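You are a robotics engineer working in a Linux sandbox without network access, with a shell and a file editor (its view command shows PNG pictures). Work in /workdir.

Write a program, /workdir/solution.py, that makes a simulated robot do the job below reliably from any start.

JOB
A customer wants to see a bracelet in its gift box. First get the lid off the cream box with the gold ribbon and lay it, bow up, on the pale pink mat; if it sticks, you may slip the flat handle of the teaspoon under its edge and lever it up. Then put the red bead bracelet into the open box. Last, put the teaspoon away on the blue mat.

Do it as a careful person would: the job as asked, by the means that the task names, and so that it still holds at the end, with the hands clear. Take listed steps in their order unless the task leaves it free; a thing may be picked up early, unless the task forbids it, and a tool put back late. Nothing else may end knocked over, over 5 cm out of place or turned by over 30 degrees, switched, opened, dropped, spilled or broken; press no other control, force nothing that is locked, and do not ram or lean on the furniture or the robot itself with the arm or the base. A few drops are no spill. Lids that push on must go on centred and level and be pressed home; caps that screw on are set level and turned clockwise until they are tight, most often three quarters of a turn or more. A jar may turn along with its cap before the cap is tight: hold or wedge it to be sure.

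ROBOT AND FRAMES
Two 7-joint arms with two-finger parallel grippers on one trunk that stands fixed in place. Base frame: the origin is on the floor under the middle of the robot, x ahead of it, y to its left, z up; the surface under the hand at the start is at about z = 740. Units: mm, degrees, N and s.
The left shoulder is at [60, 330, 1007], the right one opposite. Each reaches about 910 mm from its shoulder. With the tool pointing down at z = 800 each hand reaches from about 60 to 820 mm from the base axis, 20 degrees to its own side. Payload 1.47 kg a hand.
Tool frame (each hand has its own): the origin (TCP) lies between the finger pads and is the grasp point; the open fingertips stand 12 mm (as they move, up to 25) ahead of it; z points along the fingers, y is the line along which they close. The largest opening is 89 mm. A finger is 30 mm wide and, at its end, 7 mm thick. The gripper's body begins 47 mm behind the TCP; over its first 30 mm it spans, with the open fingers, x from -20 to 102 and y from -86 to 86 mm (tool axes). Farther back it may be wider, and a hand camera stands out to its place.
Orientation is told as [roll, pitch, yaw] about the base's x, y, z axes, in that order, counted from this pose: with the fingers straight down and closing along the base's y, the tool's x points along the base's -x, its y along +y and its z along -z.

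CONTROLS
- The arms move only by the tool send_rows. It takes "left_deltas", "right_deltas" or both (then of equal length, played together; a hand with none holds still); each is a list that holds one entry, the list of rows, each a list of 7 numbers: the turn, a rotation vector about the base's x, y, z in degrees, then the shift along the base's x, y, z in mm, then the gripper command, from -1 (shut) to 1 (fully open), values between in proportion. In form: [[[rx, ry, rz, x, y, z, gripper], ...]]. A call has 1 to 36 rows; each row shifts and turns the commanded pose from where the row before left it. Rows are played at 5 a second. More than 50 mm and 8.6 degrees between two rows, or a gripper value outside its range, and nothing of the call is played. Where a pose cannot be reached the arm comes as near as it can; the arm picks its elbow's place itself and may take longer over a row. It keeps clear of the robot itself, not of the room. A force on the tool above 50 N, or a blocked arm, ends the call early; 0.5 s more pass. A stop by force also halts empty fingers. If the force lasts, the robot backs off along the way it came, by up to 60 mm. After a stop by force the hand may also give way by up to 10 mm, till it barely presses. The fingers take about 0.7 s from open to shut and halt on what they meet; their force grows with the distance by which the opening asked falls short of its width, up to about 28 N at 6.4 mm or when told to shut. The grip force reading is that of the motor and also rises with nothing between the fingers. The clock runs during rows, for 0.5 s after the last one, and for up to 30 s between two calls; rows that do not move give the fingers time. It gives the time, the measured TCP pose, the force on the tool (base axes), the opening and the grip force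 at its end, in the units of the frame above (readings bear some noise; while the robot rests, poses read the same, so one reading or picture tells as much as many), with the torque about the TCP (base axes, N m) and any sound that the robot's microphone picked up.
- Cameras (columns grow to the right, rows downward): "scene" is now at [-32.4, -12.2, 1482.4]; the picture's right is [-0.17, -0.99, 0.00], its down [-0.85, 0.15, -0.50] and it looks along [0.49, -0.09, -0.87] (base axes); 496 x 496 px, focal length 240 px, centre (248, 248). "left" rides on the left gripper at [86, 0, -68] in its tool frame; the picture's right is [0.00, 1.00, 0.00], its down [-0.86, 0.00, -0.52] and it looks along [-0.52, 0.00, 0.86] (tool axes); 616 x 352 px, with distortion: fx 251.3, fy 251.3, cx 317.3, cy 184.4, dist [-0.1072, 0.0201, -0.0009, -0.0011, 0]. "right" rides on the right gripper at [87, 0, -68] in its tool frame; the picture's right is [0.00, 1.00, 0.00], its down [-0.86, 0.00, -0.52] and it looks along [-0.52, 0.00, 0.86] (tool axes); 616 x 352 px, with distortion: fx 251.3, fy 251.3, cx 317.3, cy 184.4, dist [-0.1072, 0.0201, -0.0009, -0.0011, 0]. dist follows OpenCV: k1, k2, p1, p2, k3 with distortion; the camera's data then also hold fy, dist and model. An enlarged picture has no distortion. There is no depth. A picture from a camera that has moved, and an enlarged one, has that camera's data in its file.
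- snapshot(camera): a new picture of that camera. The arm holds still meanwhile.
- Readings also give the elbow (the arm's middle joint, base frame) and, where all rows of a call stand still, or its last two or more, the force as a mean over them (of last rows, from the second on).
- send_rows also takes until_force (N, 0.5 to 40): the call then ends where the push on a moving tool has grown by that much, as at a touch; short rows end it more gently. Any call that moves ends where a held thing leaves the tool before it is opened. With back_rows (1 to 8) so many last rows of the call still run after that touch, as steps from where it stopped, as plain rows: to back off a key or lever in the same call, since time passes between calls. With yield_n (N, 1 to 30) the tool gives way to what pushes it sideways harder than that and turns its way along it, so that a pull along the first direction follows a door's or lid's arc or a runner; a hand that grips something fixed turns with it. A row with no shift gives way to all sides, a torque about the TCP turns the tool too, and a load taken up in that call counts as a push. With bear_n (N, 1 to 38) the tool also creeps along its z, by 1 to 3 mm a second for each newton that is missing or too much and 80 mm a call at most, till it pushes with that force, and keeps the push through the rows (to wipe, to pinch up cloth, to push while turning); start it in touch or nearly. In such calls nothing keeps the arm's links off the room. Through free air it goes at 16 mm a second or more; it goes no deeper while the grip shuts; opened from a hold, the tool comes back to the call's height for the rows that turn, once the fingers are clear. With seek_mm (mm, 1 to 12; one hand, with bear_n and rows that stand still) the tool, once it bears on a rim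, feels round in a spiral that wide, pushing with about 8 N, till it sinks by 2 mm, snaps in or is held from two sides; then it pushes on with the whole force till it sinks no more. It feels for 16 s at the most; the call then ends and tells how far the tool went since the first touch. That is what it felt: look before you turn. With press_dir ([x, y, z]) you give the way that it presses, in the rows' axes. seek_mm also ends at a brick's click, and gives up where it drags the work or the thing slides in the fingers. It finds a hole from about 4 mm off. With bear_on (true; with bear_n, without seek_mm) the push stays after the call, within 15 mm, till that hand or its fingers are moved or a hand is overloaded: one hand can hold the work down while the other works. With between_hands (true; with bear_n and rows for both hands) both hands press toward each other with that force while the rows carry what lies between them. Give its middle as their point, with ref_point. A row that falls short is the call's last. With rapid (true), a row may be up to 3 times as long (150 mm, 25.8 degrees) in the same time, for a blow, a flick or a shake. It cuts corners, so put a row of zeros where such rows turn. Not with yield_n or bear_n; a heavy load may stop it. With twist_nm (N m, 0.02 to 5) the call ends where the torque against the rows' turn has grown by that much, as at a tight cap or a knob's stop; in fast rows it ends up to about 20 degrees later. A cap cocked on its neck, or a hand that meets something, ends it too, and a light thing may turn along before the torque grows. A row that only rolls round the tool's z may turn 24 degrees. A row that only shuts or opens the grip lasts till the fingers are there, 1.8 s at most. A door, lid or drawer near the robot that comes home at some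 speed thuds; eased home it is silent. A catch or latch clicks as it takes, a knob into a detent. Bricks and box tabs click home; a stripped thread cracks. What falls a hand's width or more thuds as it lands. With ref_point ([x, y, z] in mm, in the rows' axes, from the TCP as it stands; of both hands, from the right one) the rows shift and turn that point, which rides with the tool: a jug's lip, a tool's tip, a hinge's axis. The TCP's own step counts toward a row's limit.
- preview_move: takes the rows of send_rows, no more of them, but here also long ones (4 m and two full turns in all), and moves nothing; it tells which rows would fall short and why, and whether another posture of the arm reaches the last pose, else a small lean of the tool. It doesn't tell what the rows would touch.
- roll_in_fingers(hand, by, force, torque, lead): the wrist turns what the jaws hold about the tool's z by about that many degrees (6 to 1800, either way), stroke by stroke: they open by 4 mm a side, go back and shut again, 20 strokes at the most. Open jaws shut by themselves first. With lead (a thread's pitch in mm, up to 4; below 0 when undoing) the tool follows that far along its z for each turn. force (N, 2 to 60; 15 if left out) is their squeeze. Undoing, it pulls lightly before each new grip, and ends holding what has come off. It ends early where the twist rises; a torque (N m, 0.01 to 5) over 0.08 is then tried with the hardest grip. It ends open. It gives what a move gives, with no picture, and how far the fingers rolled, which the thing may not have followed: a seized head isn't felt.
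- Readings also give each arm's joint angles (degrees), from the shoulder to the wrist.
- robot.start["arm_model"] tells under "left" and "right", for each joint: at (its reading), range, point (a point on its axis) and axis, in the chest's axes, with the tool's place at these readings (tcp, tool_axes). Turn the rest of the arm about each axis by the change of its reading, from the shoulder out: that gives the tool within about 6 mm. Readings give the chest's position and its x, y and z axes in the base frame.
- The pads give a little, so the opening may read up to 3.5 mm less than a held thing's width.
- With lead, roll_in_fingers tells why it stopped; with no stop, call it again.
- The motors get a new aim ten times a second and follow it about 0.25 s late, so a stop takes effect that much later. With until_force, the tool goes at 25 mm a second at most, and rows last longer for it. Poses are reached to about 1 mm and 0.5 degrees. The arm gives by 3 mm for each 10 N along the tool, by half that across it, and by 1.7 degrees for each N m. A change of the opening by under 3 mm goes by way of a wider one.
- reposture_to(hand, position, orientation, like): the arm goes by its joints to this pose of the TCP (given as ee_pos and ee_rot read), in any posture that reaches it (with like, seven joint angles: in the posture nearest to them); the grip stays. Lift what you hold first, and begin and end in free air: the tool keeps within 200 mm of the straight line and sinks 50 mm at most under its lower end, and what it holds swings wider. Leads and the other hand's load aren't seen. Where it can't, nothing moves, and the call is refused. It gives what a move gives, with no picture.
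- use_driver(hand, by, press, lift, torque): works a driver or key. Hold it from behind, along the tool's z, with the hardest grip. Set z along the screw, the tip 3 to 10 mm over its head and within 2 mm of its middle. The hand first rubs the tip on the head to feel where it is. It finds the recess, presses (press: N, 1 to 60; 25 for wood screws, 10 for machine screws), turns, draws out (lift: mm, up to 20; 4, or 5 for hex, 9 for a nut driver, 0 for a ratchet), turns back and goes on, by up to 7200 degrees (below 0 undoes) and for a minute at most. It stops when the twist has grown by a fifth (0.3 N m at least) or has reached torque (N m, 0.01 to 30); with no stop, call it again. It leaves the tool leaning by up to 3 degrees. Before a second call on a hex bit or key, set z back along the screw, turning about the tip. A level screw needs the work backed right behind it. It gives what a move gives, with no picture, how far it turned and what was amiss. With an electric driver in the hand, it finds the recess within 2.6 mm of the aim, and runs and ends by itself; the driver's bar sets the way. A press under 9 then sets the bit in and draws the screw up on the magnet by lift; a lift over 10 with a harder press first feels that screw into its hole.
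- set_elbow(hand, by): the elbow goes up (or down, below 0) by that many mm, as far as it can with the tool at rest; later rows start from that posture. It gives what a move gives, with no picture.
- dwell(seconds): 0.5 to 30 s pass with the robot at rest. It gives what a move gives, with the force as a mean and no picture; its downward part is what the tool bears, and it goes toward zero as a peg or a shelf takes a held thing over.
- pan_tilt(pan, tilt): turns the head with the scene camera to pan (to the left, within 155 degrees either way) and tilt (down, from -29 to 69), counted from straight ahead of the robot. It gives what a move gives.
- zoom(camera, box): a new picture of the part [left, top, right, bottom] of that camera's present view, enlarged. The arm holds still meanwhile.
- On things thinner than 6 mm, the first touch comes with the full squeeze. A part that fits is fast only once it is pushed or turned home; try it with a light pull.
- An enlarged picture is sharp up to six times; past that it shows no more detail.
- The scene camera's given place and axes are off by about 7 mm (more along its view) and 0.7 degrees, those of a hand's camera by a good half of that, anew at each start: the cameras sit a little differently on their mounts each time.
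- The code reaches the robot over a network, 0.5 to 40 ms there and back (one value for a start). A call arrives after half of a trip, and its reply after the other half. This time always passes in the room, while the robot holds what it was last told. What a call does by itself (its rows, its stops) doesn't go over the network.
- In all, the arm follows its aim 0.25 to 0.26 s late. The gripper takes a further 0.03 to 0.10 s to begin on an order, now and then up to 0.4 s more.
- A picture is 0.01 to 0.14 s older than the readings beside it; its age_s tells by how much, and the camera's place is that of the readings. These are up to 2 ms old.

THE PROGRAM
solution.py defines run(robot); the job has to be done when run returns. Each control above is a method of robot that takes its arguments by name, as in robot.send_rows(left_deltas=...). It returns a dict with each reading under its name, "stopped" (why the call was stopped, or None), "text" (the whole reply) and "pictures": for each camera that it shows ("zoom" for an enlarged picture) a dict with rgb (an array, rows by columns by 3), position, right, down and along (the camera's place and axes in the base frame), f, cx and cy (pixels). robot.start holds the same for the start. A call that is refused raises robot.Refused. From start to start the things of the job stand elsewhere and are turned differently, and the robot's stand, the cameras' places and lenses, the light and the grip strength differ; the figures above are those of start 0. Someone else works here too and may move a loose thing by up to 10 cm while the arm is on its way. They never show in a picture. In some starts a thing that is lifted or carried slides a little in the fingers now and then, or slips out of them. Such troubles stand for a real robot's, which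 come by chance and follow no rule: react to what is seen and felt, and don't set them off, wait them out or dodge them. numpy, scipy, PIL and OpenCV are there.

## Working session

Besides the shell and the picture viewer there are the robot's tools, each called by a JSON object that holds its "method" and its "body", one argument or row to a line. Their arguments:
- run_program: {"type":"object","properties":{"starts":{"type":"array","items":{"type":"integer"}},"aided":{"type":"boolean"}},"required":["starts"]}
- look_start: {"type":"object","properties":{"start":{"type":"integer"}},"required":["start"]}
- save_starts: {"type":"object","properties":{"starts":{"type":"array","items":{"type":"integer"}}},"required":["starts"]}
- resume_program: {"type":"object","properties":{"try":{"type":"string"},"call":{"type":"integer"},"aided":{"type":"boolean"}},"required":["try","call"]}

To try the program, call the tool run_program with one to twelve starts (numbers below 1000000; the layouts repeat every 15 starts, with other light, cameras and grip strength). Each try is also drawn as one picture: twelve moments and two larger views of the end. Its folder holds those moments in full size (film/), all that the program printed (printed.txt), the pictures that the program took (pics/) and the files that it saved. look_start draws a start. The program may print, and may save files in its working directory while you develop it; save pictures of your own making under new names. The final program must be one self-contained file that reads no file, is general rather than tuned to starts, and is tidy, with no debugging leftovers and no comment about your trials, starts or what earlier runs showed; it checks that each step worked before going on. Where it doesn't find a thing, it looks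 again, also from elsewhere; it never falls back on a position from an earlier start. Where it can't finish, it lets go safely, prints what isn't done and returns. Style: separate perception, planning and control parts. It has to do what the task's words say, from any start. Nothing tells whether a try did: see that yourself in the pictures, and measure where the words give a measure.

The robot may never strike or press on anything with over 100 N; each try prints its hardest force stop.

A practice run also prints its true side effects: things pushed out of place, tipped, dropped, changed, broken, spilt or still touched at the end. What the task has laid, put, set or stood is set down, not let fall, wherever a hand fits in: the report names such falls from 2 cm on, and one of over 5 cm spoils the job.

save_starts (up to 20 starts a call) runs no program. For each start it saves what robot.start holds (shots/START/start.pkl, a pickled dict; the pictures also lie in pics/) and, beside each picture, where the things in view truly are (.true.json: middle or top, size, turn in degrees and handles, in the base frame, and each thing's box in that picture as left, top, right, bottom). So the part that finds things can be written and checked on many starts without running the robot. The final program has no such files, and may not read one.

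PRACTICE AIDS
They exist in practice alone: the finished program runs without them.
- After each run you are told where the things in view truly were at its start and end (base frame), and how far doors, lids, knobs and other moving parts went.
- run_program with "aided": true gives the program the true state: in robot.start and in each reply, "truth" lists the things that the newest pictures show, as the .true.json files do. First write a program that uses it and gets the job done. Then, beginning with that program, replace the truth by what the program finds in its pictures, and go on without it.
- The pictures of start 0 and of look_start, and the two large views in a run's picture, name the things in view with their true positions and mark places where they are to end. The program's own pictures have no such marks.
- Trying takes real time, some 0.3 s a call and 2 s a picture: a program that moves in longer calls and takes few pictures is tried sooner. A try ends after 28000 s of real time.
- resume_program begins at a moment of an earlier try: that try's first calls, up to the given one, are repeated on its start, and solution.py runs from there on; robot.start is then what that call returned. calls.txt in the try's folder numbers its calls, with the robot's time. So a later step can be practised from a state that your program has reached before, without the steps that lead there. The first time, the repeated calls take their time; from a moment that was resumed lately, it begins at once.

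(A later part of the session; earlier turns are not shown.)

{"method": "run_program", "body": {
  "starts": [195,196,197,198,202],
  "aided": true
}}

```text
start 195: the program ran to its end; ended at 197 s after 126 calls; force stops 0; side effects: none; picture: runs/023_start195/film.png
truly, at the start (base frame, mm): box lid middle [690.0, 50.0, 782.0], turned 90.0 degrees; pink bead mat middle [488.0, -348.0, 742.0], turned 89.0 degrees; red stock bracelet middle [612.0, 294.0, 744.0], turned 85.0 degrees; gift box middle [690.0, 50.0, 761.0], turned 90.0 degrees; bead spoon middle [363.0, 256.0, 747.0], turned 24.0 degrees; blue bead mat middle [458.0, 18.0, 742.0], turned 89.0 degrees; spring bead stopper middle [496.0, -77.0, 749.0], turned 45.0 degrees; spring bead stopper middle [537.0, -24.0, 749.0], turned 80.0 degrees; long ruler middle [420.0, 18.0, 745.0], turned 95.0 degrees; short ruler middle [400.0, -335.0, 745.0], turned 88.0 degrees; purple bracelet middle [730.0, 245.0, 852.0], turned 90.0 degrees; measuring jug middle [560.0, 490.0, 812.0], turned 30.0 degrees; teal jar cap middle [700.0, 400.0, 809.0], turned 90.0 degrees; far bead box lid middle [779.0, -160.0, 778.0], turned to -0.0 degrees (shut 0.0, open 115.0); far bead box middle [779.0, -159.0, 758.0], turned 90.0 degrees; bracelet arm middle [730.0, 220.0, 810.0], turned 90.0 degrees
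truly, at the end (base frame, mm): box lid middle [524.0, -334.0, 770.0], turned 104.0 degrees; pink bead mat middle [488.0, -348.0, 742.0], turned 89.0 degrees; red stock bracelet middle [690.0, 49.0, 748.0], turned -31.0 degrees; gift box middle [690.0, 50.0, 761.0], turned 90.0 degrees; bead spoon middle [490.0, 52.0, 751.0], turned 85.0 degrees; blue bead mat middle [458.0, 18.0, 742.0], turned 89.0 degrees; red link middle [511.0, -691.0, 1140.0], turned to 0.0 degrees (shut 0.0, open 75.0); short ruler middle [400.0, -335.0, 745.0], turned 88.0 degrees
truly, parts that move: far bead box lid turns from 0 (shut) to 115 (open) degrees: -0 at the start, -0 to -0 on the way, -0 at the end; near bead box lid turns from 0 (shut) to 115 (open) degrees: -0 at the start, -0 to -0 on the way, -0 at the end; cleaner lid turns from 0 (shut) to 100 (open) degrees: -0 at the start, -0 to -0 on the way, -0 at the end; red link turns from 0 (shut) to 75 (open) degrees: 0 at the start, 0 to 0 on the way, 0 at the end
scenario [['box_bracelet.centre_over_box', 1, 0.52]]
Trying again: it slipped out of the fingers.
The lid is on the pink mat, the bracelet in the box and the spoon on the blue mat.
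id 53dca31_39f3

start 196: the program ran to its end; ended at 216 s after 143 calls; force stops 0; side effects: none; picture: runs/023_start196/film.png
truly, at the start (base frame, mm): box lid middle [590.0, 50.0, 782.0], turned 90.0 degrees; pink bead mat middle [388.0, -348.0, 742.0], turned 88.0 degrees; red stock bracelet middle [453.0, 275.0, 744.0], turned -56.0 degrees; gift box middle [590.0, 50.0, 761.0], turned 90.0 degrees; bead spoon middle [270.0, 277.0, 747.0], turned 7.0 degrees; blue bead mat middle [358.0, 18.0, 742.0], turned 89.0 degrees; spring bead stopper middle [396.0, -77.0, 749.0], turned 45.0 degrees; spring bead stopper middle [437.0, -24.0, 749.0], turned 80.0 degrees; long ruler middle [320.0, 18.0, 745.0], turned 95.0 degrees; far bead box lid middle [679.0, -160.0, 778.0], turned to -0.0 degrees (shut 0.0, open 115.0); far bead box middle [679.0, -159.0, 758.0], turned 90.0 degrees; purple bracelet middle [630.0, 245.0, 852.0], turned 90.0 degrees; short ruler middle [300.0, -336.0, 745.0], turned 88.0 degrees; near bead box lid middle [707.0, -348.0, 778.0], turned to -0.0 degrees (shut 0.0, open 115.0); bracelet arm middle [630.0, 220.0, 810.0], turned 90.0 degrees; measuring jug middle [460.0, 490.0, 812.0], turned 30.0 degrees
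truly, at the end (base frame, mm): box lid middle [416.0, -343.0, 770.0], turned 99.0 degrees; pink bead mat middle [388.0, -348.0, 742.0], turned 89.0 degrees; red stock bracelet middle [591.0, 48.0, 748.0], turned 150.0 degrees; gift box middle [590.0, 50.0, 761.0], turned 90.0 degrees; bead spoon middle [399.0, 50.0, 751.0], turned 81.0 degrees; blue bead mat middle [358.0, 18.0, 742.0], turned 89.0 degrees; silver disc earring middle [369.0, -559.0, 1134.0], turned 90.0 degrees; wire script pendant middle [366.0, -581.0, 1108.0], turned 90.0 degrees; red link middle [410.0, -691.0, 1140.0], turned to 0.0 degrees (shut 0.0, open 75.0); measuring jug middle [460.0, 490.0, 812.0], turned 30.0 degrees; short ruler middle [300.0, -336.0, 745.0], turned 88.0 degrees
truly, parts that move: far bead box lid turns from 0 (shut) to 115 (open) degrees: -0 at the start, -0 to -0 on the way, -0 at the end; near bead box lid turns from 0 (shut) to 115 (open) degrees: -0 at the start, -0 to -0 on the way, -0 at the end; red link turns from 0 (shut) to 75 (open) degrees: -0 at the start, -0 to -0 on the way, 0 at the end
scenario [['box_bracelet.centre_over_box', 1, 0.45]]
Trying again: it slipped out of the fingers.
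The lid is on the pink mat, the bracelet in the box and the spoon on the blue mat.
id 582cc26_069a

start 197: the program ran to its end; ended at 352 s after 256 calls; force stops 0; side effects: none; picture: runs/023_start197/film.png
truly, at the start (base frame, mm): box lid middle [790.0, 0.0, 782.0], turned 90.0 degrees; pink bead mat middle [588.0, -398.0, 742.0], turned 89.0 degrees; red stock bracelet middle [605.0, 228.0, 744.0], turned -107.0 degrees; gift box middle [790.0, 0.0, 761.0], turned 90.0 degrees; bead spoon middle [466.0, 212.0, 747.0], turned 23.0 degrees; blue bead mat middle [558.0, -32.0, 742.0], turned 89.0 degrees; measuring jug middle [660.0, 440.0, 812.0], turned 30.0 degrees; spring bead stopper middle [596.0, -127.0, 749.0], turned 45.0 degrees; long ruler middle [520.0, -31.0, 745.0], turned 95.0 degrees; short ruler middle [500.0, -385.0, 745.0], turned 88.0 degrees; spring bead stopper middle [637.0, -74.0, 749.0], turned 80.0 degrees; purple bracelet middle [830.0, 195.0, 852.0], turned 90.0 degrees; teal jar cap middle [800.0, 350.0, 809.0], turned 90.0 degrees; teal bead jar middle [800.0, 350.0, 776.0], turned 90.0 degrees; bracelet arm middle [830.0, 170.0, 810.0], turned 90.0 degrees; coral jar cap middle [815.0, 425.0, 809.0], turned 90.0 degrees
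truly, at the end (base frame, mm): box lid middle [622.0, -399.0, 770.0], turned 165.0 degrees; pink bead mat middle [588.0, -398.0, 742.0], turned 89.0 degrees; red stock bracelet middle [805.0, -88.0, 744.0], turned -46.0 degrees; gift box middle [791.0, 5.0, 761.0], turned 106.0 degrees; bead spoon middle [466.0, 212.0, 747.0], turned 23.0 degrees; blue bead mat middle [558.0, -32.0, 742.0], turned 89.0 degrees
truly, parts that move: far bead box lid turns from 0 (shut) to 115 (open) degrees: -0 at the start, -0 to -0 on the way, -0 at the end; rear top drawer slides from 0 (shut) to 305 (open) mm: 0 at the start, 0 to 0 on the way, 0 at the end; cleaner lid turns from 0 (shut) to 100 (open) degrees: -0 at the start, -0 to -0 on the way, -0 at the end
scenario [['lay_lid.lift', 2, 0.35], ['box_bracelet.centre_over_box', 1, 0.35]]
Trying again: it slipped out of the fingers.
Trying again: the lid has no free room round it on the pink mat.
Trying again: it slipped out of the fingers.
Trying again: the bracelet is no longer seen where it was.
Trying again: the bracelet is no longer seen where it was.
Trying again: the fingers missed it.
Trying again: something is in the hand's way.
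Trying again: the fingers missed it.
Trying again: something is in the hand's way.
Trying again: something is in the hand's way.
Trying again: the fingers missed it.
Not done: put the bracelet into the box; put the spoon on the blue mat (something is in the hand's way).
id 5b7bbed_9c9b

start 198: the program ran to its end; ended at 219 s after 145 calls; force stops 0; side effects: none; picture: runs/023_start198/film.png
truly, at the start (base frame, mm): box lid middle [790.0, 50.0, 782.0], turned 90.0 degrees; pink bead mat middle [588.0, -348.0, 742.0], turned 89.0 degrees; red stock bracelet middle [716.0, 266.0, 744.0], turned -22.0 degrees; gift box middle [790.0, 50.0, 761.0], turned 90.0 degrees; bead spoon middle [476.0, 260.0, 747.0], turned 29.0 degrees; blue bead mat middle [558.0, 18.0, 742.0], turned 89.0 degrees; spring bead stopper middle [596.0, -77.0, 749.0], turned 45.0 degrees; long ruler middle [520.0, 19.0, 745.0], turned 95.0 degrees; short ruler middle [500.0, -335.0, 745.0], turned 88.0 degrees; measuring jug middle [660.0, 490.0, 812.0], turned 30.0 degrees; spring bead stopper middle [637.0, -24.0, 749.0], turned 80.0 degrees; purple bracelet middle [830.0, 245.0, 852.0], turned 90.0 degrees; teal jar cap middle [800.0, 400.0, 809.0], turned 90.0 degrees; teal bead jar middle [800.0, 400.0, 776.0], turned 90.0 degrees
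truly, at the end (base frame, mm): box lid middle [614.0, -276.0, 770.0], turned 100.0 degrees; pink bead mat middle [588.0, -348.0, 742.0], turned 89.0 degrees; red stock bracelet middle [788.0, 51.0, 748.0], turned -155.0 degrees; gift box middle [791.0, 50.0, 761.0], turned 105.0 degrees; bead spoon middle [607.0, 68.0, 751.0], turned 75.0 degrees; blue bead mat middle [558.0, 18.0, 742.0], turned 89.0 degrees
truly, parts that move: far bead box lid turns from 0 (shut) to 115 (open) degrees: -0 at the start, -0 to -0 on the way, -0 at the end; cleaner lid turns from 0 (shut) to 100 (open) degrees: -0 at the start, -0 to -0 on the way, -0 at the end
scenario [['box_bracelet.centre_over_box', 1, 0.45]]
Trying again: it slipped out of the fingers.
The lid is on the pink mat, the bracelet in the box and the spoon on the blue mat.
id 556fe7e_76fa

start 202: the program ran to its end; ended at 196 s after 127 calls; force stops 0; side effects: none; picture: runs/023_start202/film.png
truly, at the start (base frame, mm): box lid middle [740.0, 100.0, 782.0], turned 90.0 degrees; pink bead mat middle [538.0, -298.0, 742.0], turned 88.0 degrees; red stock bracelet middle [645.0, 329.0, 744.0], turned 101.0 degrees; gift box middle [740.0, 100.0, 761.0], turned 90.0 degrees; bead spoon middle [394.0, 329.0, 747.0], turned 140.0 degrees; blue bead mat middle [508.0, 68.0, 742.0], turned 89.0 degrees; long ruler middle [470.0, 68.0, 745.0], turned 95.0 degrees; spring bead stopper middle [546.0, -27.0, 749.0], turned 45.0 degrees; short ruler middle [450.0, -286.0, 745.0], turned 88.0 degrees; spring bead stopper middle [587.0, 26.0, 749.0], turned 80.0 degrees; purple bracelet middle [780.0, 295.0, 852.0], turned 90.0 degrees; measuring jug middle [610.0, 540.0, 812.0], turned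 30.0 degrees
truly, at the end (base frame, mm): box lid middle [553.0, -221.0, 770.0], turned 99.0 degrees; pink bead mat middle [538.0, -298.0, 742.0], turned 88.0 degrees; red stock bracelet middle [741.0, 101.0, 748.0], turned 112.0 degrees; gift box middle [741.0, 101.0, 761.0], turned 90.0 degrees; bead spoon middle [530.0, 116.0, 751.0], turned 96.0 degrees; blue bead mat middle [508.0, 68.0, 742.0], turned 89.0 degrees
truly, parts that move: far bead box lid turns from 0 (shut) to 115 (open) degrees: -0 at the start, -0 to -0 on the way, -0 at the end; cleaner lid turns from 0 (shut) to 100 (open) degrees: -0 at the start, -0 to -0 on the way, -0 at the end
scenario [['box_bracelet.centre_over_box', 1, 0.3]]
Trying again: it slipped out of the fingers.
The lid is on the pink mat, the bracelet in the box and the spoon on the blue mat.
id 4b4e6d2_ff37
```

```bash
cd /workdir && cat mk.sh && wc -l src/*.py && cat src/a_head.py src/b_see.py
```

```text
#!/bin/bash
cd /workdir
cat src/a_head.py src/b_see.py src/c_plan.py src/d_ctl.py src/e_job.py > final.py
if [ "$1" = dev ]; then cat final.py src/z_dev.py $2 > solution.py; else cp final.py solution.py; fi
python -c "import ast;ast.parse(open('solution.py').read());exec(open('solution.py').read())"; awk 'length>120{print FILENAME": "FNR}' final.py; wc -l final.py
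  134 src/a_head.py
  403 src/b_see.py
  218 src/c_plan.py
  154 src/d_ctl.py
  305 src/e_job.py
   67 src/z_dev.py
 1281 total
"""Show a bracelet in its gift box: lid onto the pink mat, bracelet into the box, spoon onto the blue mat.

The file has four parts: perception (pictures -> where things are), planning (things -> hand poses),
control (hand poses -> robot calls) and the job, which ties them together and checks every step.
Lengths are in mm, angles in degrees, forces in N; places are in the base frame.
"""
from dataclasses import dataclass, replace
from functools import cached_property, partial
from itertools import pairwise, product
from typing import Callable

import cv2
import numpy as np
from scipy import ndimage, optimize
from scipy.spatial.transform import Rotation

# The desk and the things of the job.
DESK_Z = 740.0
MAT_Z = DESK_Z + 4.0
BOX_SIDE, BOX_HEIGHT = 101.0, 42.0
RIM_Z = DESK_Z + BOX_HEIGHT
LID_SIDE, LID_SKIRT, LID_SEATED_Z = 109.0, 29.0, RIM_Z + 3.0
RIBBON_WIDTH, BOW_LENGTH, BOW_HEIGHT = 18.0, 92.0, 23.0
BOW_SKEW = 98.0                                   # from the ribbon's line to the bow's
RING_RADIUS, BEAD_RADIUS = 30.2, 5.5
SPOON_LENGTH, BOWL_LENGTH, BOWL_WIDTH, SPOON_RISE = 140.0, 46.0, 29.0, 8.0

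# The robot.
SHOULDERS = {"left": np.array([60.0, 330.0, 1007.0]), "right": np.array([60.0, -330.0, 1007.0])}
HANDED = {"left": 1, "right": -1}
WRIST_SETBACK, WRIST_OFFSET, LEAST_REACH, FULL_REACH = 247.0, 76.0, 136.0, 648.0
CAMERA_PLACE, CAMERA_SLANT = np.array([-86.0, 0.0, 68.0]), 31.0       # in the axes of the hand's Pose
CAMERA_CHIN = np.array([[-102.0, -35.0, 47.0], [-102.0, 35.0, 47.0]])
FINGER_HALF_WIDTH = 15.0
FULL_OPENING = 89.0
FINGERS_DOWN = np.diag([-1.0, 1.0, -1.0])
UP = np.array([0.0, 0.0, 1.0])


def heading(angle):
    """The level unit vector (or vectors) at this angle from the base's x axis."""
    angle = np.radians(angle)
    return np.stack([np.cos(angle), np.sin(angle), np.zeros_like(angle)], axis=-1)


def bearing(vector):
    return float(np.degrees(np.arctan2(vector[1], vector[0])))


def wrap(angle, period=360.0):
    return (angle + period / 2) % period - period / 2


def rotation(vector):
    return Rotation.from_rotvec(vector, degrees=True).as_matrix()


def at_height(point, z):
    return np.array([point[0], point[1], z], float)


def level_distance(a, b):
    return float(np.hypot(a[0] - b[0], a[1] - b[1]))


def ramp(value, zero, one):
    """0 at `zero`, 1 at `one`, linear between them and constant beyond."""
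    return np.clip((value - zero) / (one - zero), 0, 1)


def fingertip_lead(opening):
    """How far the fingertips stand ahead of the TCP."""
    return float(np.interp(opening, [0, 15, 30, 45, 60, 75, 89], [24.4, 25.1, 24.8, 23.5, 21.1, 17.2, 12.2]))


@dataclass(frozen=True, eq=False)
class Pose:
    """A place, a turn about the vertical and then a lean: the way and angle by which 'down' is swung aside."""
    point: np.ndarray
    yaw: float = 0.0
    lean: np.ndarray = (0.0, 0.0)

    def __post_init__(self):
        object.__setattr__(self, "point", np.array(self.point, float))
        object.__setattr__(self, "lean", np.array(self.lean, float)[:2])

    @classmethod
    def of(cls, point, axes, near_yaw=0.0):
        """The pose with these axes, its yaw counted on from `near_yaw`."""
        down = -axes[:, 2]
        lean = np.degrees(np.arccos(np.clip(-down[2], -1, 1))) * heading(bearing(down))
        yaw = bearing(cls(point, 0.0, lean).axes.T @ axes[:, 0])
        return cls(point, near_yaw + wrap(yaw - near_yaw), lean)

    @cached_property
    def axes(self):
        return rotation([self.lean[1], -self.lean[0], 0]) @ rotation([0, 0, self.yaw])

    @property
    def tool_axes(self):
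        """The tool frame of a hand in this pose."""
        return self.axes @ FINGERS_DOWN

    @property
    def tilt(self):
        return float(np.linalg.norm(self.lean))

    def place(self, local):
        return self.point + np.asarray(local) @ self.axes.T

    def local(self, points):
        return (np.asarray(points) - self.point) @ self.axes

    def carrying(self, inner):
        """The pose of a thing whose pose in these axes is `inner`."""
        return Pose.of(self.place(inner.point), self.axes @ inner.axes, self.yaw + inner.yaw)

    def relative(self, other):
        """The other pose in these axes."""
        return Pose.of(self.local(other.point), self.axes.T @ other.axes, other.yaw - self.yaw)

    def gap(self, other):
        """The distance and the angle that lie between two poses."""
        return (float(np.linalg.norm(other.point - self.point)),
                float(abs(other.yaw - self.yaw) + np.linalg.norm(other.lean - self.lean)))

    def shifted(self, shift):
        return replace(self, point=self.point + shift)

    def towards(self, other, share):
        return Pose(self.point + share * (other.point - self.point), self.yaw + share * (other.yaw - self.yaw),
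                    self.lean + share * (other.lean - self.lean))


# ======================================================================================== perception

class View:
    """One picture as colour layers, with the means to look up points of the room in them.

    The layers are logarithms of colour ratios, counted from the colour of the desk's wood in the
    same picture, so that exposure and colour cast drop out.
    """

    def __init__(self, picture, camera_shift=0.0):
        self.camera = picture
        self.origin = np.array(picture["position"], float) + camera_shift
        self.axes = np.array([picture["right"], picture["down"], picture["along"]], float)
        rgb = cv2.GaussianBlur(picture["rgb"].astype(np.float32), (0, 0), 0.7)
        red, green, blue = cv2.split(np.log(rgb + 8))
        yellow, warm = green - blue, red - green
        wood = (yellow > 0.2) & (yellow < 0.55) & (warm > 0.03) & (warm < 0.35) & (rgb[..., 1] > 90)
        self.yellow = yellow - (np.median(yellow[wood]) if wood.mean() > 0.02 else 0.33)
        self.warm = warm - (np.median(warm[wood]) if wood.mean() > 0.02 else 0.15)
        self.light = green - (np.median(green[wood]) if wood.mean() > 0.02 else 5.2)
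        self.clear = np.ones(green.shape, np.float32)

    def hide_fingers(self, hand, opening):
        inner, tip = opening / 2 - 2, -fingertip_lead(opening) - 2
        for side in (-1, 1):
            for front, back, thickness in ((0, 16, 11), (14, 36, 20), (32, 70, 50)):
                block = list(product((-17, 17), (side * inner, side * (inner + thickness)),
                                     (tip + front, tip + back)))
                fill(self.clear, self.pixels(hand.place(block)), 0)

    def pixels(self, points):
        camera = self.camera
        local = (np.asarray(points) - self.origin) @ self.axes.T
        flat = local[..., :2] / np.maximum(local[..., 2:], 1.0)
        if camera.get("dist") is not None:
            square = np.minimum((flat ** 2).sum(-1, keepdims=True), 4.0)
            flat = flat * (1 + camera["dist"][0] * square + camera["dist"][1] * square ** 2)
        return flat * [camera["f"], camera.get("fy", camera["f"])] + [camera["cx"], camera["cy"]]

    def window(self, centre, half):
        """The part of the picture, in its own proportions, that shows at least so much round the point."""
        size = np.array(self.clear.shape[::-1])
        reach = size * min(half * self.camera["f"] / np.linalg.norm(centre - self.origin) / size.min(), 0.5)
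        middle = np.clip(self.pixels(centre), reach, size - reach)
        return [round(edge) for edge in (*(middle - reach), *(middle + reach))]

    def sample(self, layer, points):
        return lookup(layer, self.pixels(points))

    def mean(self, layer, points):
        """The layer's mean over those of the points that can be seen; it fades where few of them can."""
        pixels = self.pixels(points)
        seen = lookup(self.clear, pixels)
        return float((lookup(layer, pixels) * seen).sum() / max(seen.sum(), 0.4 * seen.size))

    @cached_property
    def gold(self):
        return ramp(self.yellow, 0.08, 0.2) * ramp(self.warm, 0.25, 0.18) * ramp(self.light, -1.2, -0.9)

    @cached_property
    def pale(self):
        return ramp(self.yellow, -0.06, -0.16) * ramp(self.light, -1.2, -0.9) * (1 - self.blue)

    @cached_property
    def red(self):
        return ramp(self.warm, 0.15, 0.4) * ramp(self.warm + self.yellow, -0.2, 0.0)

    @cached_property
    def blue(self):
        return ramp(self.warm, -0.19, -0.25) * ramp(self.yellow, -0.25, -0.31) * ramp(self.light, -0.6, -0.4)

    @cached_property
    def pink(self):
        return ramp(self.yellow, -0.2, -0.26) * ramp(self.light, -0.15, 0.0) * (1 - self.blue)

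    @cached_property
    def steel(self):
        """Grey or dark: neither wood nor the blue mat."""
        grey = ramp(-self.yellow + 0.15 * ramp(self.light, -0.1, -0.7), 0.12, 0.26)
        return grey * (1 - self.blue) * (1 - self.red)


def lookup(layer, pixels):
    pixels = np.asarray(pixels, np.float32)
    table = pixels if pixels.ndim == 3 else pixels.reshape(1, -1, 2)
    return cv2.remap(layer, table, None, cv2.INTER_LINEAR).reshape(pixels.shape[:-1])


def fill(image, pixels, value):
    """Paint the convex hull of the pixels."""
    hull = cv2.convexHull(np.clip(pixels * 16, -1e6, 1e6).round().astype(np.int32))
    cv2.fillConvexPoly(image, hull, value, shift=4)


class Plan:
    """A level square grid around a point, on which a view's layers appear as from straight above."""

    def __init__(self, centre, half, step):
        self.step = step
        line = np.arange(-half, half + step / 2, step)
        self.points = centre + np.stack([*np.meshgrid(line, line), np.zeros((line.size,) * 2)], axis=-1)

    def of(self, view, layer):
        return view.sample(layer * view.clear, self.points)

    def kernel(self, half):
        """The x and y offsets of the cells of a filter that reaches so far."""
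        count = int(half / self.step)
        return np.mgrid[-count:count + 1, -count:count + 1][::-1] * self.step

    def disc(self, radius):
        return (np.hypot(*self.kernel(radius)) <= radius).astype(np.uint8)

    def cells(self, points):
        return (np.asarray(points)[..., :2] - self.points[0, 0, :2]) / self.step

    def peaks(self, score, count, least):
        """The cells of the highest local maxima, best first."""
        tops = np.argwhere((score == ndimage.maximum_filter(score, int(50 / self.step))) & (score > least))
        return sorted(map(tuple, tops), key=lambda cell: -score[cell])[:count]


def average(layer, mask):
    return cv2.filter2D(layer, -1, (mask / mask.sum()).astype(np.float32), borderType=cv2.BORDER_CONSTANT)


@dataclass(frozen=True)
class Sighting:
    pose: Pose
    score: float


def ranked(sightings, least=-np.inf):
    return sorted((seen for seen in sightings if seen.score >= least), key=lambda seen: -seen.score)


def climb(score, start, steps):
    """The nearest summit of the score and its height. A value whose first step is zero stays as it is."""
    moves = np.diag(steps)[np.flatnonzero(steps)]
    taken = np.zeros(len(moves))
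    for size in (1.0, -0.5):
        simplex = taken + size * np.vstack([np.zeros(len(moves)), np.eye(len(moves))])
        result = optimize.minimize(lambda trial: -score(start + trial @ moves), taken, method="Nelder-Mead",
                                   options={"initial_simplex": simplex, "xatol": 0.05, "fatol": 1e-3})
        taken = result.x
    return start + taken @ moves, -float(result.fun)


def refine(view, score, pose, shift=4.0, depth=0.0, turn=0.0, lean=0.0):
    """The best pose near this one: shifted level, moved along the line of sight, turned and leaned."""
    ray = (pose.point - view.origin) / np.linalg.norm(pose.point - view.origin)

    def changed(change):
        return Pose(pose.point + [*change[:2], 0] + change[2] * ray, pose.yaw + change[3], pose.lean + change[4:])

    change, best = climb(lambda change: score(changed(change)), np.zeros(6), [shift, shift, depth, turn, lean, lean])
    return Sighting(changed(change), best)


def cuboid(side, height):
    """The corners of a square block that hangs under the origin."""
    return np.array(list(product((-side / 2, side / 2), (-side / 2, side / 2), (0, -height))))


def square(side):
    """A level grid of points that covers a square round the origin."""
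    line = np.linspace(-side / 2, side / 2, 7)
    return np.array(list(product(line, line, (0,))))


def outline_steps(view, layer, corners):
    """By how much the layer rises outward across a convex body's outline, and each sample's weight."""
    hull = cv2.convexHull(view.pixels(corners).astype(np.float32))[:, 0]
    sides = np.roll(hull, -1, axis=0) - hull
    lengths = np.linalg.norm(sides, axis=1)[:, None] + 1e-6
    outward = (sides[:, ::-1] * [1, -1] / lengths)[:, None]
    rim = hull[:, None] + np.linspace(0.08, 0.92, 12)[:, None] * sides[:, None]
    gaps = max(1.0, lengths.sum() / 400) * np.array([1.0, 2.5, 5.5])[:, None, None, None]
    inside, outside = rim - gaps * outward, rim + gaps * outward
    weights = lookup(view.clear, inside) * lookup(view.clear, outside) * lengths / (36 * lengths.sum())
    return lookup(layer, outside) - lookup(layer, inside), weights


def outline_contrast(view, corners):
    """How much of the outline of a convex body lies on a step in the picture's yellowness (0 to 1)."""
    steps, weights = outline_steps(view, view.yellow, corners)
    return float((ramp(abs(steps), 0.02, 0.16) * weights).sum() / max(weights.sum(), 0.5))


def mount_error(view, hand, opening):
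    """How far a hand camera sits off its given place, in the hand's axes, from the dark fingertips' outline."""
    brightness = np.minimum(np.exp(view.light), 0.7)
    tip = -fingertip_lead(opening)
    tips = [np.array(list(product((-FINGER_HALF_WIDTH, FINGER_HALF_WIDTH),
                                  (side * opening / 2, side * (opening / 2 + 7)), (tip, tip + 12))))
            for side in (-1, 1)]

    def score(error):
        outlines = [outline_steps(view, brightness, hand.place(corners - error)) for corners in tips]
        return np.mean([(np.maximum(steps, 0) * weights).sum() for steps, weights in outlines])

    error, best = climb(score, max(np.array(list(product(range(-12, 13, 3), repeat=3))), key=score), [2, 2, 2])
    return error if best > 0.17 else None


def gold_parts():
    """The ribbon and bow as convex bodies, from the middle of the lid's top; x runs along the ribbon."""
    half, edge = RIBBON_WIDTH / 2, LID_SIDE / 2
    along, across = heading(BOW_SKEW), heading(BOW_SKEW + 90)
    turns = heading(np.arange(0, 360, 30))
    radius = BOW_LENGTH / 4
    loop = radius * (1 + turns[:, :1]) * along + BOW_HEIGHT / 2 * (1 + turns[:, 1:2]) * UP
    loop = np.vstack([loop + half * across, loop - half * across])
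    band = np.array(list(product((-edge, edge), (-half, half), (0,))))
    skirt = np.array(list(product((edge,), (-half, half), (0, -LID_SKIRT))))
    return [band, loop, loop * [-1, -1, 1]], {1: skirt, -1: skirt * [-1, 1, 1]}


def fit_lid(view, guesses, tilted):
    """The best pose of the lid near the guesses, by the gold that it should show and by its outline."""
    on_top, on_skirt = gold_parts()
    frame = view.pixels(guesses[0].place(cuboid(LID_SIDE + 50, 70) + 30 * UP))
    low = np.maximum(frame.min(0), 0).astype(int)
    high = np.minimum(frame.max(0), view.clear.shape[::-1]).astype(int)
    if (high - low).min() < 8:
        return Sighting(guesses[0], 0.0)
    clear = view.clear[low[1]:high[1], low[0]:high[0]]
    gold = view.gold[low[1]:high[1], low[0]:high[0]] * clear
    gold_area = gold.sum()

    def score(pose):
        eye = pose.local(view.origin)
        expected = np.zeros_like(gold)
        for part in on_top + [skirt for side, skirt in on_skirt.items() if side * eye[0] > LID_SIDE / 2]:
            fill(expected, view.pixels(pose.place(part)) - low, 1)
        overlap = 2 * np.vdot(expected, gold) / (np.vdot(expected, clear) + gold_area + 1)
        return 0.7 * overlap + 0.3 * outline_contrast(view, pose.place(cuboid(LID_SIDE, LID_SKIRT)))

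    guesses = sorted(guesses, key=score, reverse=True)
    rivals = [guesses[0]] + [guess for guess in guesses if abs(wrap(guess.yaw - guesses[0].yaw, 180)) > 45][:1]
    fits = [refine(view, score, guess, turn=6, depth=8 if tilted else 0) for guess in rivals]
    best = ranked(fits)[0]
    if tilted:
        leaning = ranked(refine(view, score, fit.pose, turn=3, depth=6, lean=10) for fit in fits)[0]
        if leaning.score > best.score + 0.02:
            best = leaning
    return best


def find_lid(view, near, half, close):
    """The middle of the lid's top and the line of its ribbon. A close view also tells its height and tilt."""
    plan = Plan(near.point, half + 60, 3.0)
    gold, pale = plan.of(view, view.gold), plan.of(view, view.pale)
    likeness = np.minimum(average(gold, plan.disc(35)), average(pale, plan.disc(60)))
    sightings = [fit_lid(view, [near], close)] if near.tilt else []
    for cell in plan.peaks(likeness * average(gold, plan.disc(24)), 2, 0.03):
        sightings.append(fit_lid(view, [Pose(plan.points[cell], yaw) for yaw in range(0, 180, 10)], close))
    return ranked(sightings, 0.55)


def find_box(view, near, half, close):
    """The middle of the open box's rim and the line of one side."""
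    plan = Plan(at_height(near.point, RIM_Z), half + 80, 3.0)
    pale = plan.of(view, view.pale)
    lining = np.maximum(view.pale, view.red) - view.gold

    def score(pose):
        filled = view.mean(lining, pose.place(square(BOX_SIDE - 20)))
        return outline_contrast(view, pose.place(cuboid(BOX_SIDE, BOX_HEIGHT))) * filled

    sightings = []
    for cell in plan.peaks(2 * average(pale, plan.disc(55)) - average(pale, plan.disc(85)), 3, 0.4):
        guesses = [Pose(plan.points[cell] + [x, y, 0], yaw)
                   for x, y, yaw in product((-10, 0, 10), (-10, 0, 10), range(0, 90, 10))]
        sightings.append(refine(view, score, max(guesses, key=score), turn=5, depth=4))
    return ranked([seen for seen in sightings if abs(seen.pose.point[2] - RIM_Z) < (20 if close else 40)], 0.5)


def ring_score(view, pose):
    circle = heading(np.arange(0, 360, 5))
    beads = np.vstack([circle * (RING_RADIUS + offset) for offset in (-4, -2, 0, 2, 4)])
    beside = np.vstack([circle * (RING_RADIUS + offset) for offset in (-14, 14)])
    return view.mean(view.red, pose.place(beads)) - view.mean(view.red, pose.place(beside))


def fit_ring(view, guess, expected_lean, depth=6.0):
    """The best pose of the bracelet near the guess, with its tilt. With no `depth`, its height is taken as known."""
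    def score(pose):
        shift, tip = np.linalg.norm(pose.point - guess.point), np.linalg.norm(pose.lean - expected_lean)
        return ring_score(view, pose) - 0.0015 * shift - 0.002 * min(tip, 60)

    return refine(view, score, refine(view, score, guess, depth=depth).pose, shift=2, depth=depth * 2 / 3, lean=8)


def propped_rings(view, point):
    """Poses of a bracelet that leans on something, with its middle on the line of sight to the point."""
    ray = point - view.origin
    for tilt, way in product((30, 45, 60), range(0, 360, 20)):
        z = DESK_Z + BEAD_RADIUS + RING_RADIUS * np.sin(np.radians(tilt))
        yield Pose(point + ray * (z - point[2]) / ray[2], 0.0, tilt * heading(way))


def find_ring(view, near, half, close):
    """The middle of the red bracelet. A close view also tells its height and tilt, but not which side is up."""
    plan = Plan(near.point, half + 50, 2.0)
    red = plan.of(view, view.red)
    radius = np.hypot(*plan.kernel(RING_RADIUS + 8))
    likeness = average(red, abs(radius - RING_RADIUS) < 7) - average(red, radius < RING_RADIUS - 14)
    guesses = [Pose(plan.points[cell]) for cell in plan.peaks(likeness, 2, 0.1)]
    if not close:
        return ranked([refine(view, partial(ring_score, view), guess) for guess in guesses], 0.25)
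    for cell in plan.peaks(cv2.GaussianBlur(red, (0, 0), RING_RADIUS / plan.step), 1, 0.03):
        guesses.append(max(propped_rings(view, plan.points[cell]), key=partial(ring_score, view)))
    return ranked([fit_ring(view, guess, near.lean) for guess in guesses + [near]], 0.28)


def spoon_zones(x, y):
    """Masks over offsets from the spoon's middle (x toward the bowl): bowl, round it, handle, either side."""
    tip = SPOON_LENGTH / 2
    neck = tip - BOWL_LENGTH

    def oval(margin):
        return np.hypot((x - tip + BOWL_LENGTH / 2) / (BOWL_LENGTH / 2 + margin), y / (BOWL_WIDTH / 2 + margin)) < 1

    stem = (x > -tip + 2) & (x < neck - 4)
    return [oval(-1), oval(9) & ~oval(2) & ((x > neck + 15) | (abs(y) > 6)), stem & (abs(y) < 3),
            stem & (y > 6) & (y < 12), stem & (y < -6) & (y > -12)]


def spoon_likeness(bowl, round_bowl, handle, left, right):
    parts = bowl - round_bowl, handle - np.maximum(left, right)
    return (2 * np.minimum(*parts) + np.maximum(*parts)) / 3


def find_spoon(view, near, half, close):
    """The middle of the spoon and the way that its bowl points."""
    plan = Plan(near.point, half + 80, 2.0)
    dark = plan.of(view, (view.light < -0.55).astype(np.float32))
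    floor = cv2.dilate(cv2.morphologyEx(dark, cv2.MORPH_OPEN, plan.disc(11)), plan.disc(2))
    steel = plan.of(view, view.steel) * (1 - 0.7 * floor) + 0.3 * (1 - view.sample(view.clear, plan.points))
    x, y = plan.kernel(SPOON_LENGTH / 2 + 10)
    yaws = np.arange(0, 360, 6)
    likeness = np.array([spoon_likeness(*(average(steel, zone) for zone in spoon_zones(c * x + s * y, c * y - s * x)))
                         for c, s, _ in heading(yaws)])
    zones = [np.stack([x[zone], y[zone], 0 * x[zone]], axis=-1) for zone in spoon_zones(x, y)]

    def score(pose):
        return spoon_likeness(*(lookup(steel, plan.cells(pose.place(zone))).mean() for zone in zones))

    guesses = [Pose(plan.points[cell], yaws[likeness.argmax(0)[cell]]) for cell in plan.peaks(likeness.max(0), 3, 0.15)]
    return ranked([refine(view, score, guess, shift=2, turn=3) for guess in guesses], 0.55 if close else 0.3)


@dataclass(frozen=True, eq=False)
class Mat:
    plan: Plan
    corners: np.ndarray
    room: np.ndarray                                  # per cell: how far the mat's edge or a thing on it is

    @property
    def pose(self):
        return Pose(at_height(self.corners.mean(0), MAT_Z))

    def room_at(self, points):
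        return lookup(self.room, self.plan.cells(points))

    def margin(self, points):
        """How far inside the mat's edge the outermost of the points lies."""
        return min(cv2.pointPolygonTest(self.corners, (float(x), float(y)), True) for x, y, _ in points)


def covered_rectangle(points, step):
    """The corners of the rectangle that a patch of grid points covers, without what juts out of it."""
    turn = cv2.minAreaRect(points.astype(np.float32))[2]
    axes = heading([turn, turn + 90])[:, :2]
    spans = []
    for offsets in (points @ axes.T).T:
        counts, edges = np.histogram(offsets, np.arange(offsets.min(), offsets.max() + 2 * step, 2 * step))
        covered = np.flatnonzero(counts >= 0.45 * counts.max())
        spans.append(edges[[covered[0], covered[-1] + 1]])
    return (np.array(list(product(*spans)))[[0, 1, 3, 2]] @ axes).astype(np.float32)


def find_mat(colour, view, near, half, close):
    """The mat-sized rectangles of this colour ('blue' or 'pink'), each with its free room."""
    plan = Plan(near.point, half + 200, 2.0)
    coloured = plan.of(view, getattr(view, colour)) > 0.5
    light = view.sample(view.light, plan.points)
    marks = abs(light - cv2.GaussianBlur(light, (0, 0), 2.5)) > 0.04
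    opened = cv2.morphologyEx(coloured.astype(np.uint8), cv2.MORPH_OPEN, plan.disc(8))
    patches, _ = ndimage.label(ndimage.binary_fill_holes(opened))
    areas = np.bincount(patches.ravel())[1:] * plan.step ** 2
    mats = []
    for patch in sorted(np.flatnonzero(areas > 100 ** 2), key=lambda patch: -areas[patch]):
        corners = covered_rectangle(plan.points[patches == patch + 1][:, :2], plan.step)
        sides = np.linalg.norm(corners[1:3] - corners[:2], axis=1)
        filled = areas[patch] / sides.prod()
        if sides.min() > (200 if close else 150) and sides.max() < 450 and filled > (0.7 if close else 0.6):
            free = np.zeros_like(opened)
            fill(free, plan.cells(corners), 1)
            room = cv2.distanceTransform(free * (coloured & ~marks), cv2.DIST_L2, 5) * plan.step
            mats.append(Mat(plan, corners, room))
    return mats
```

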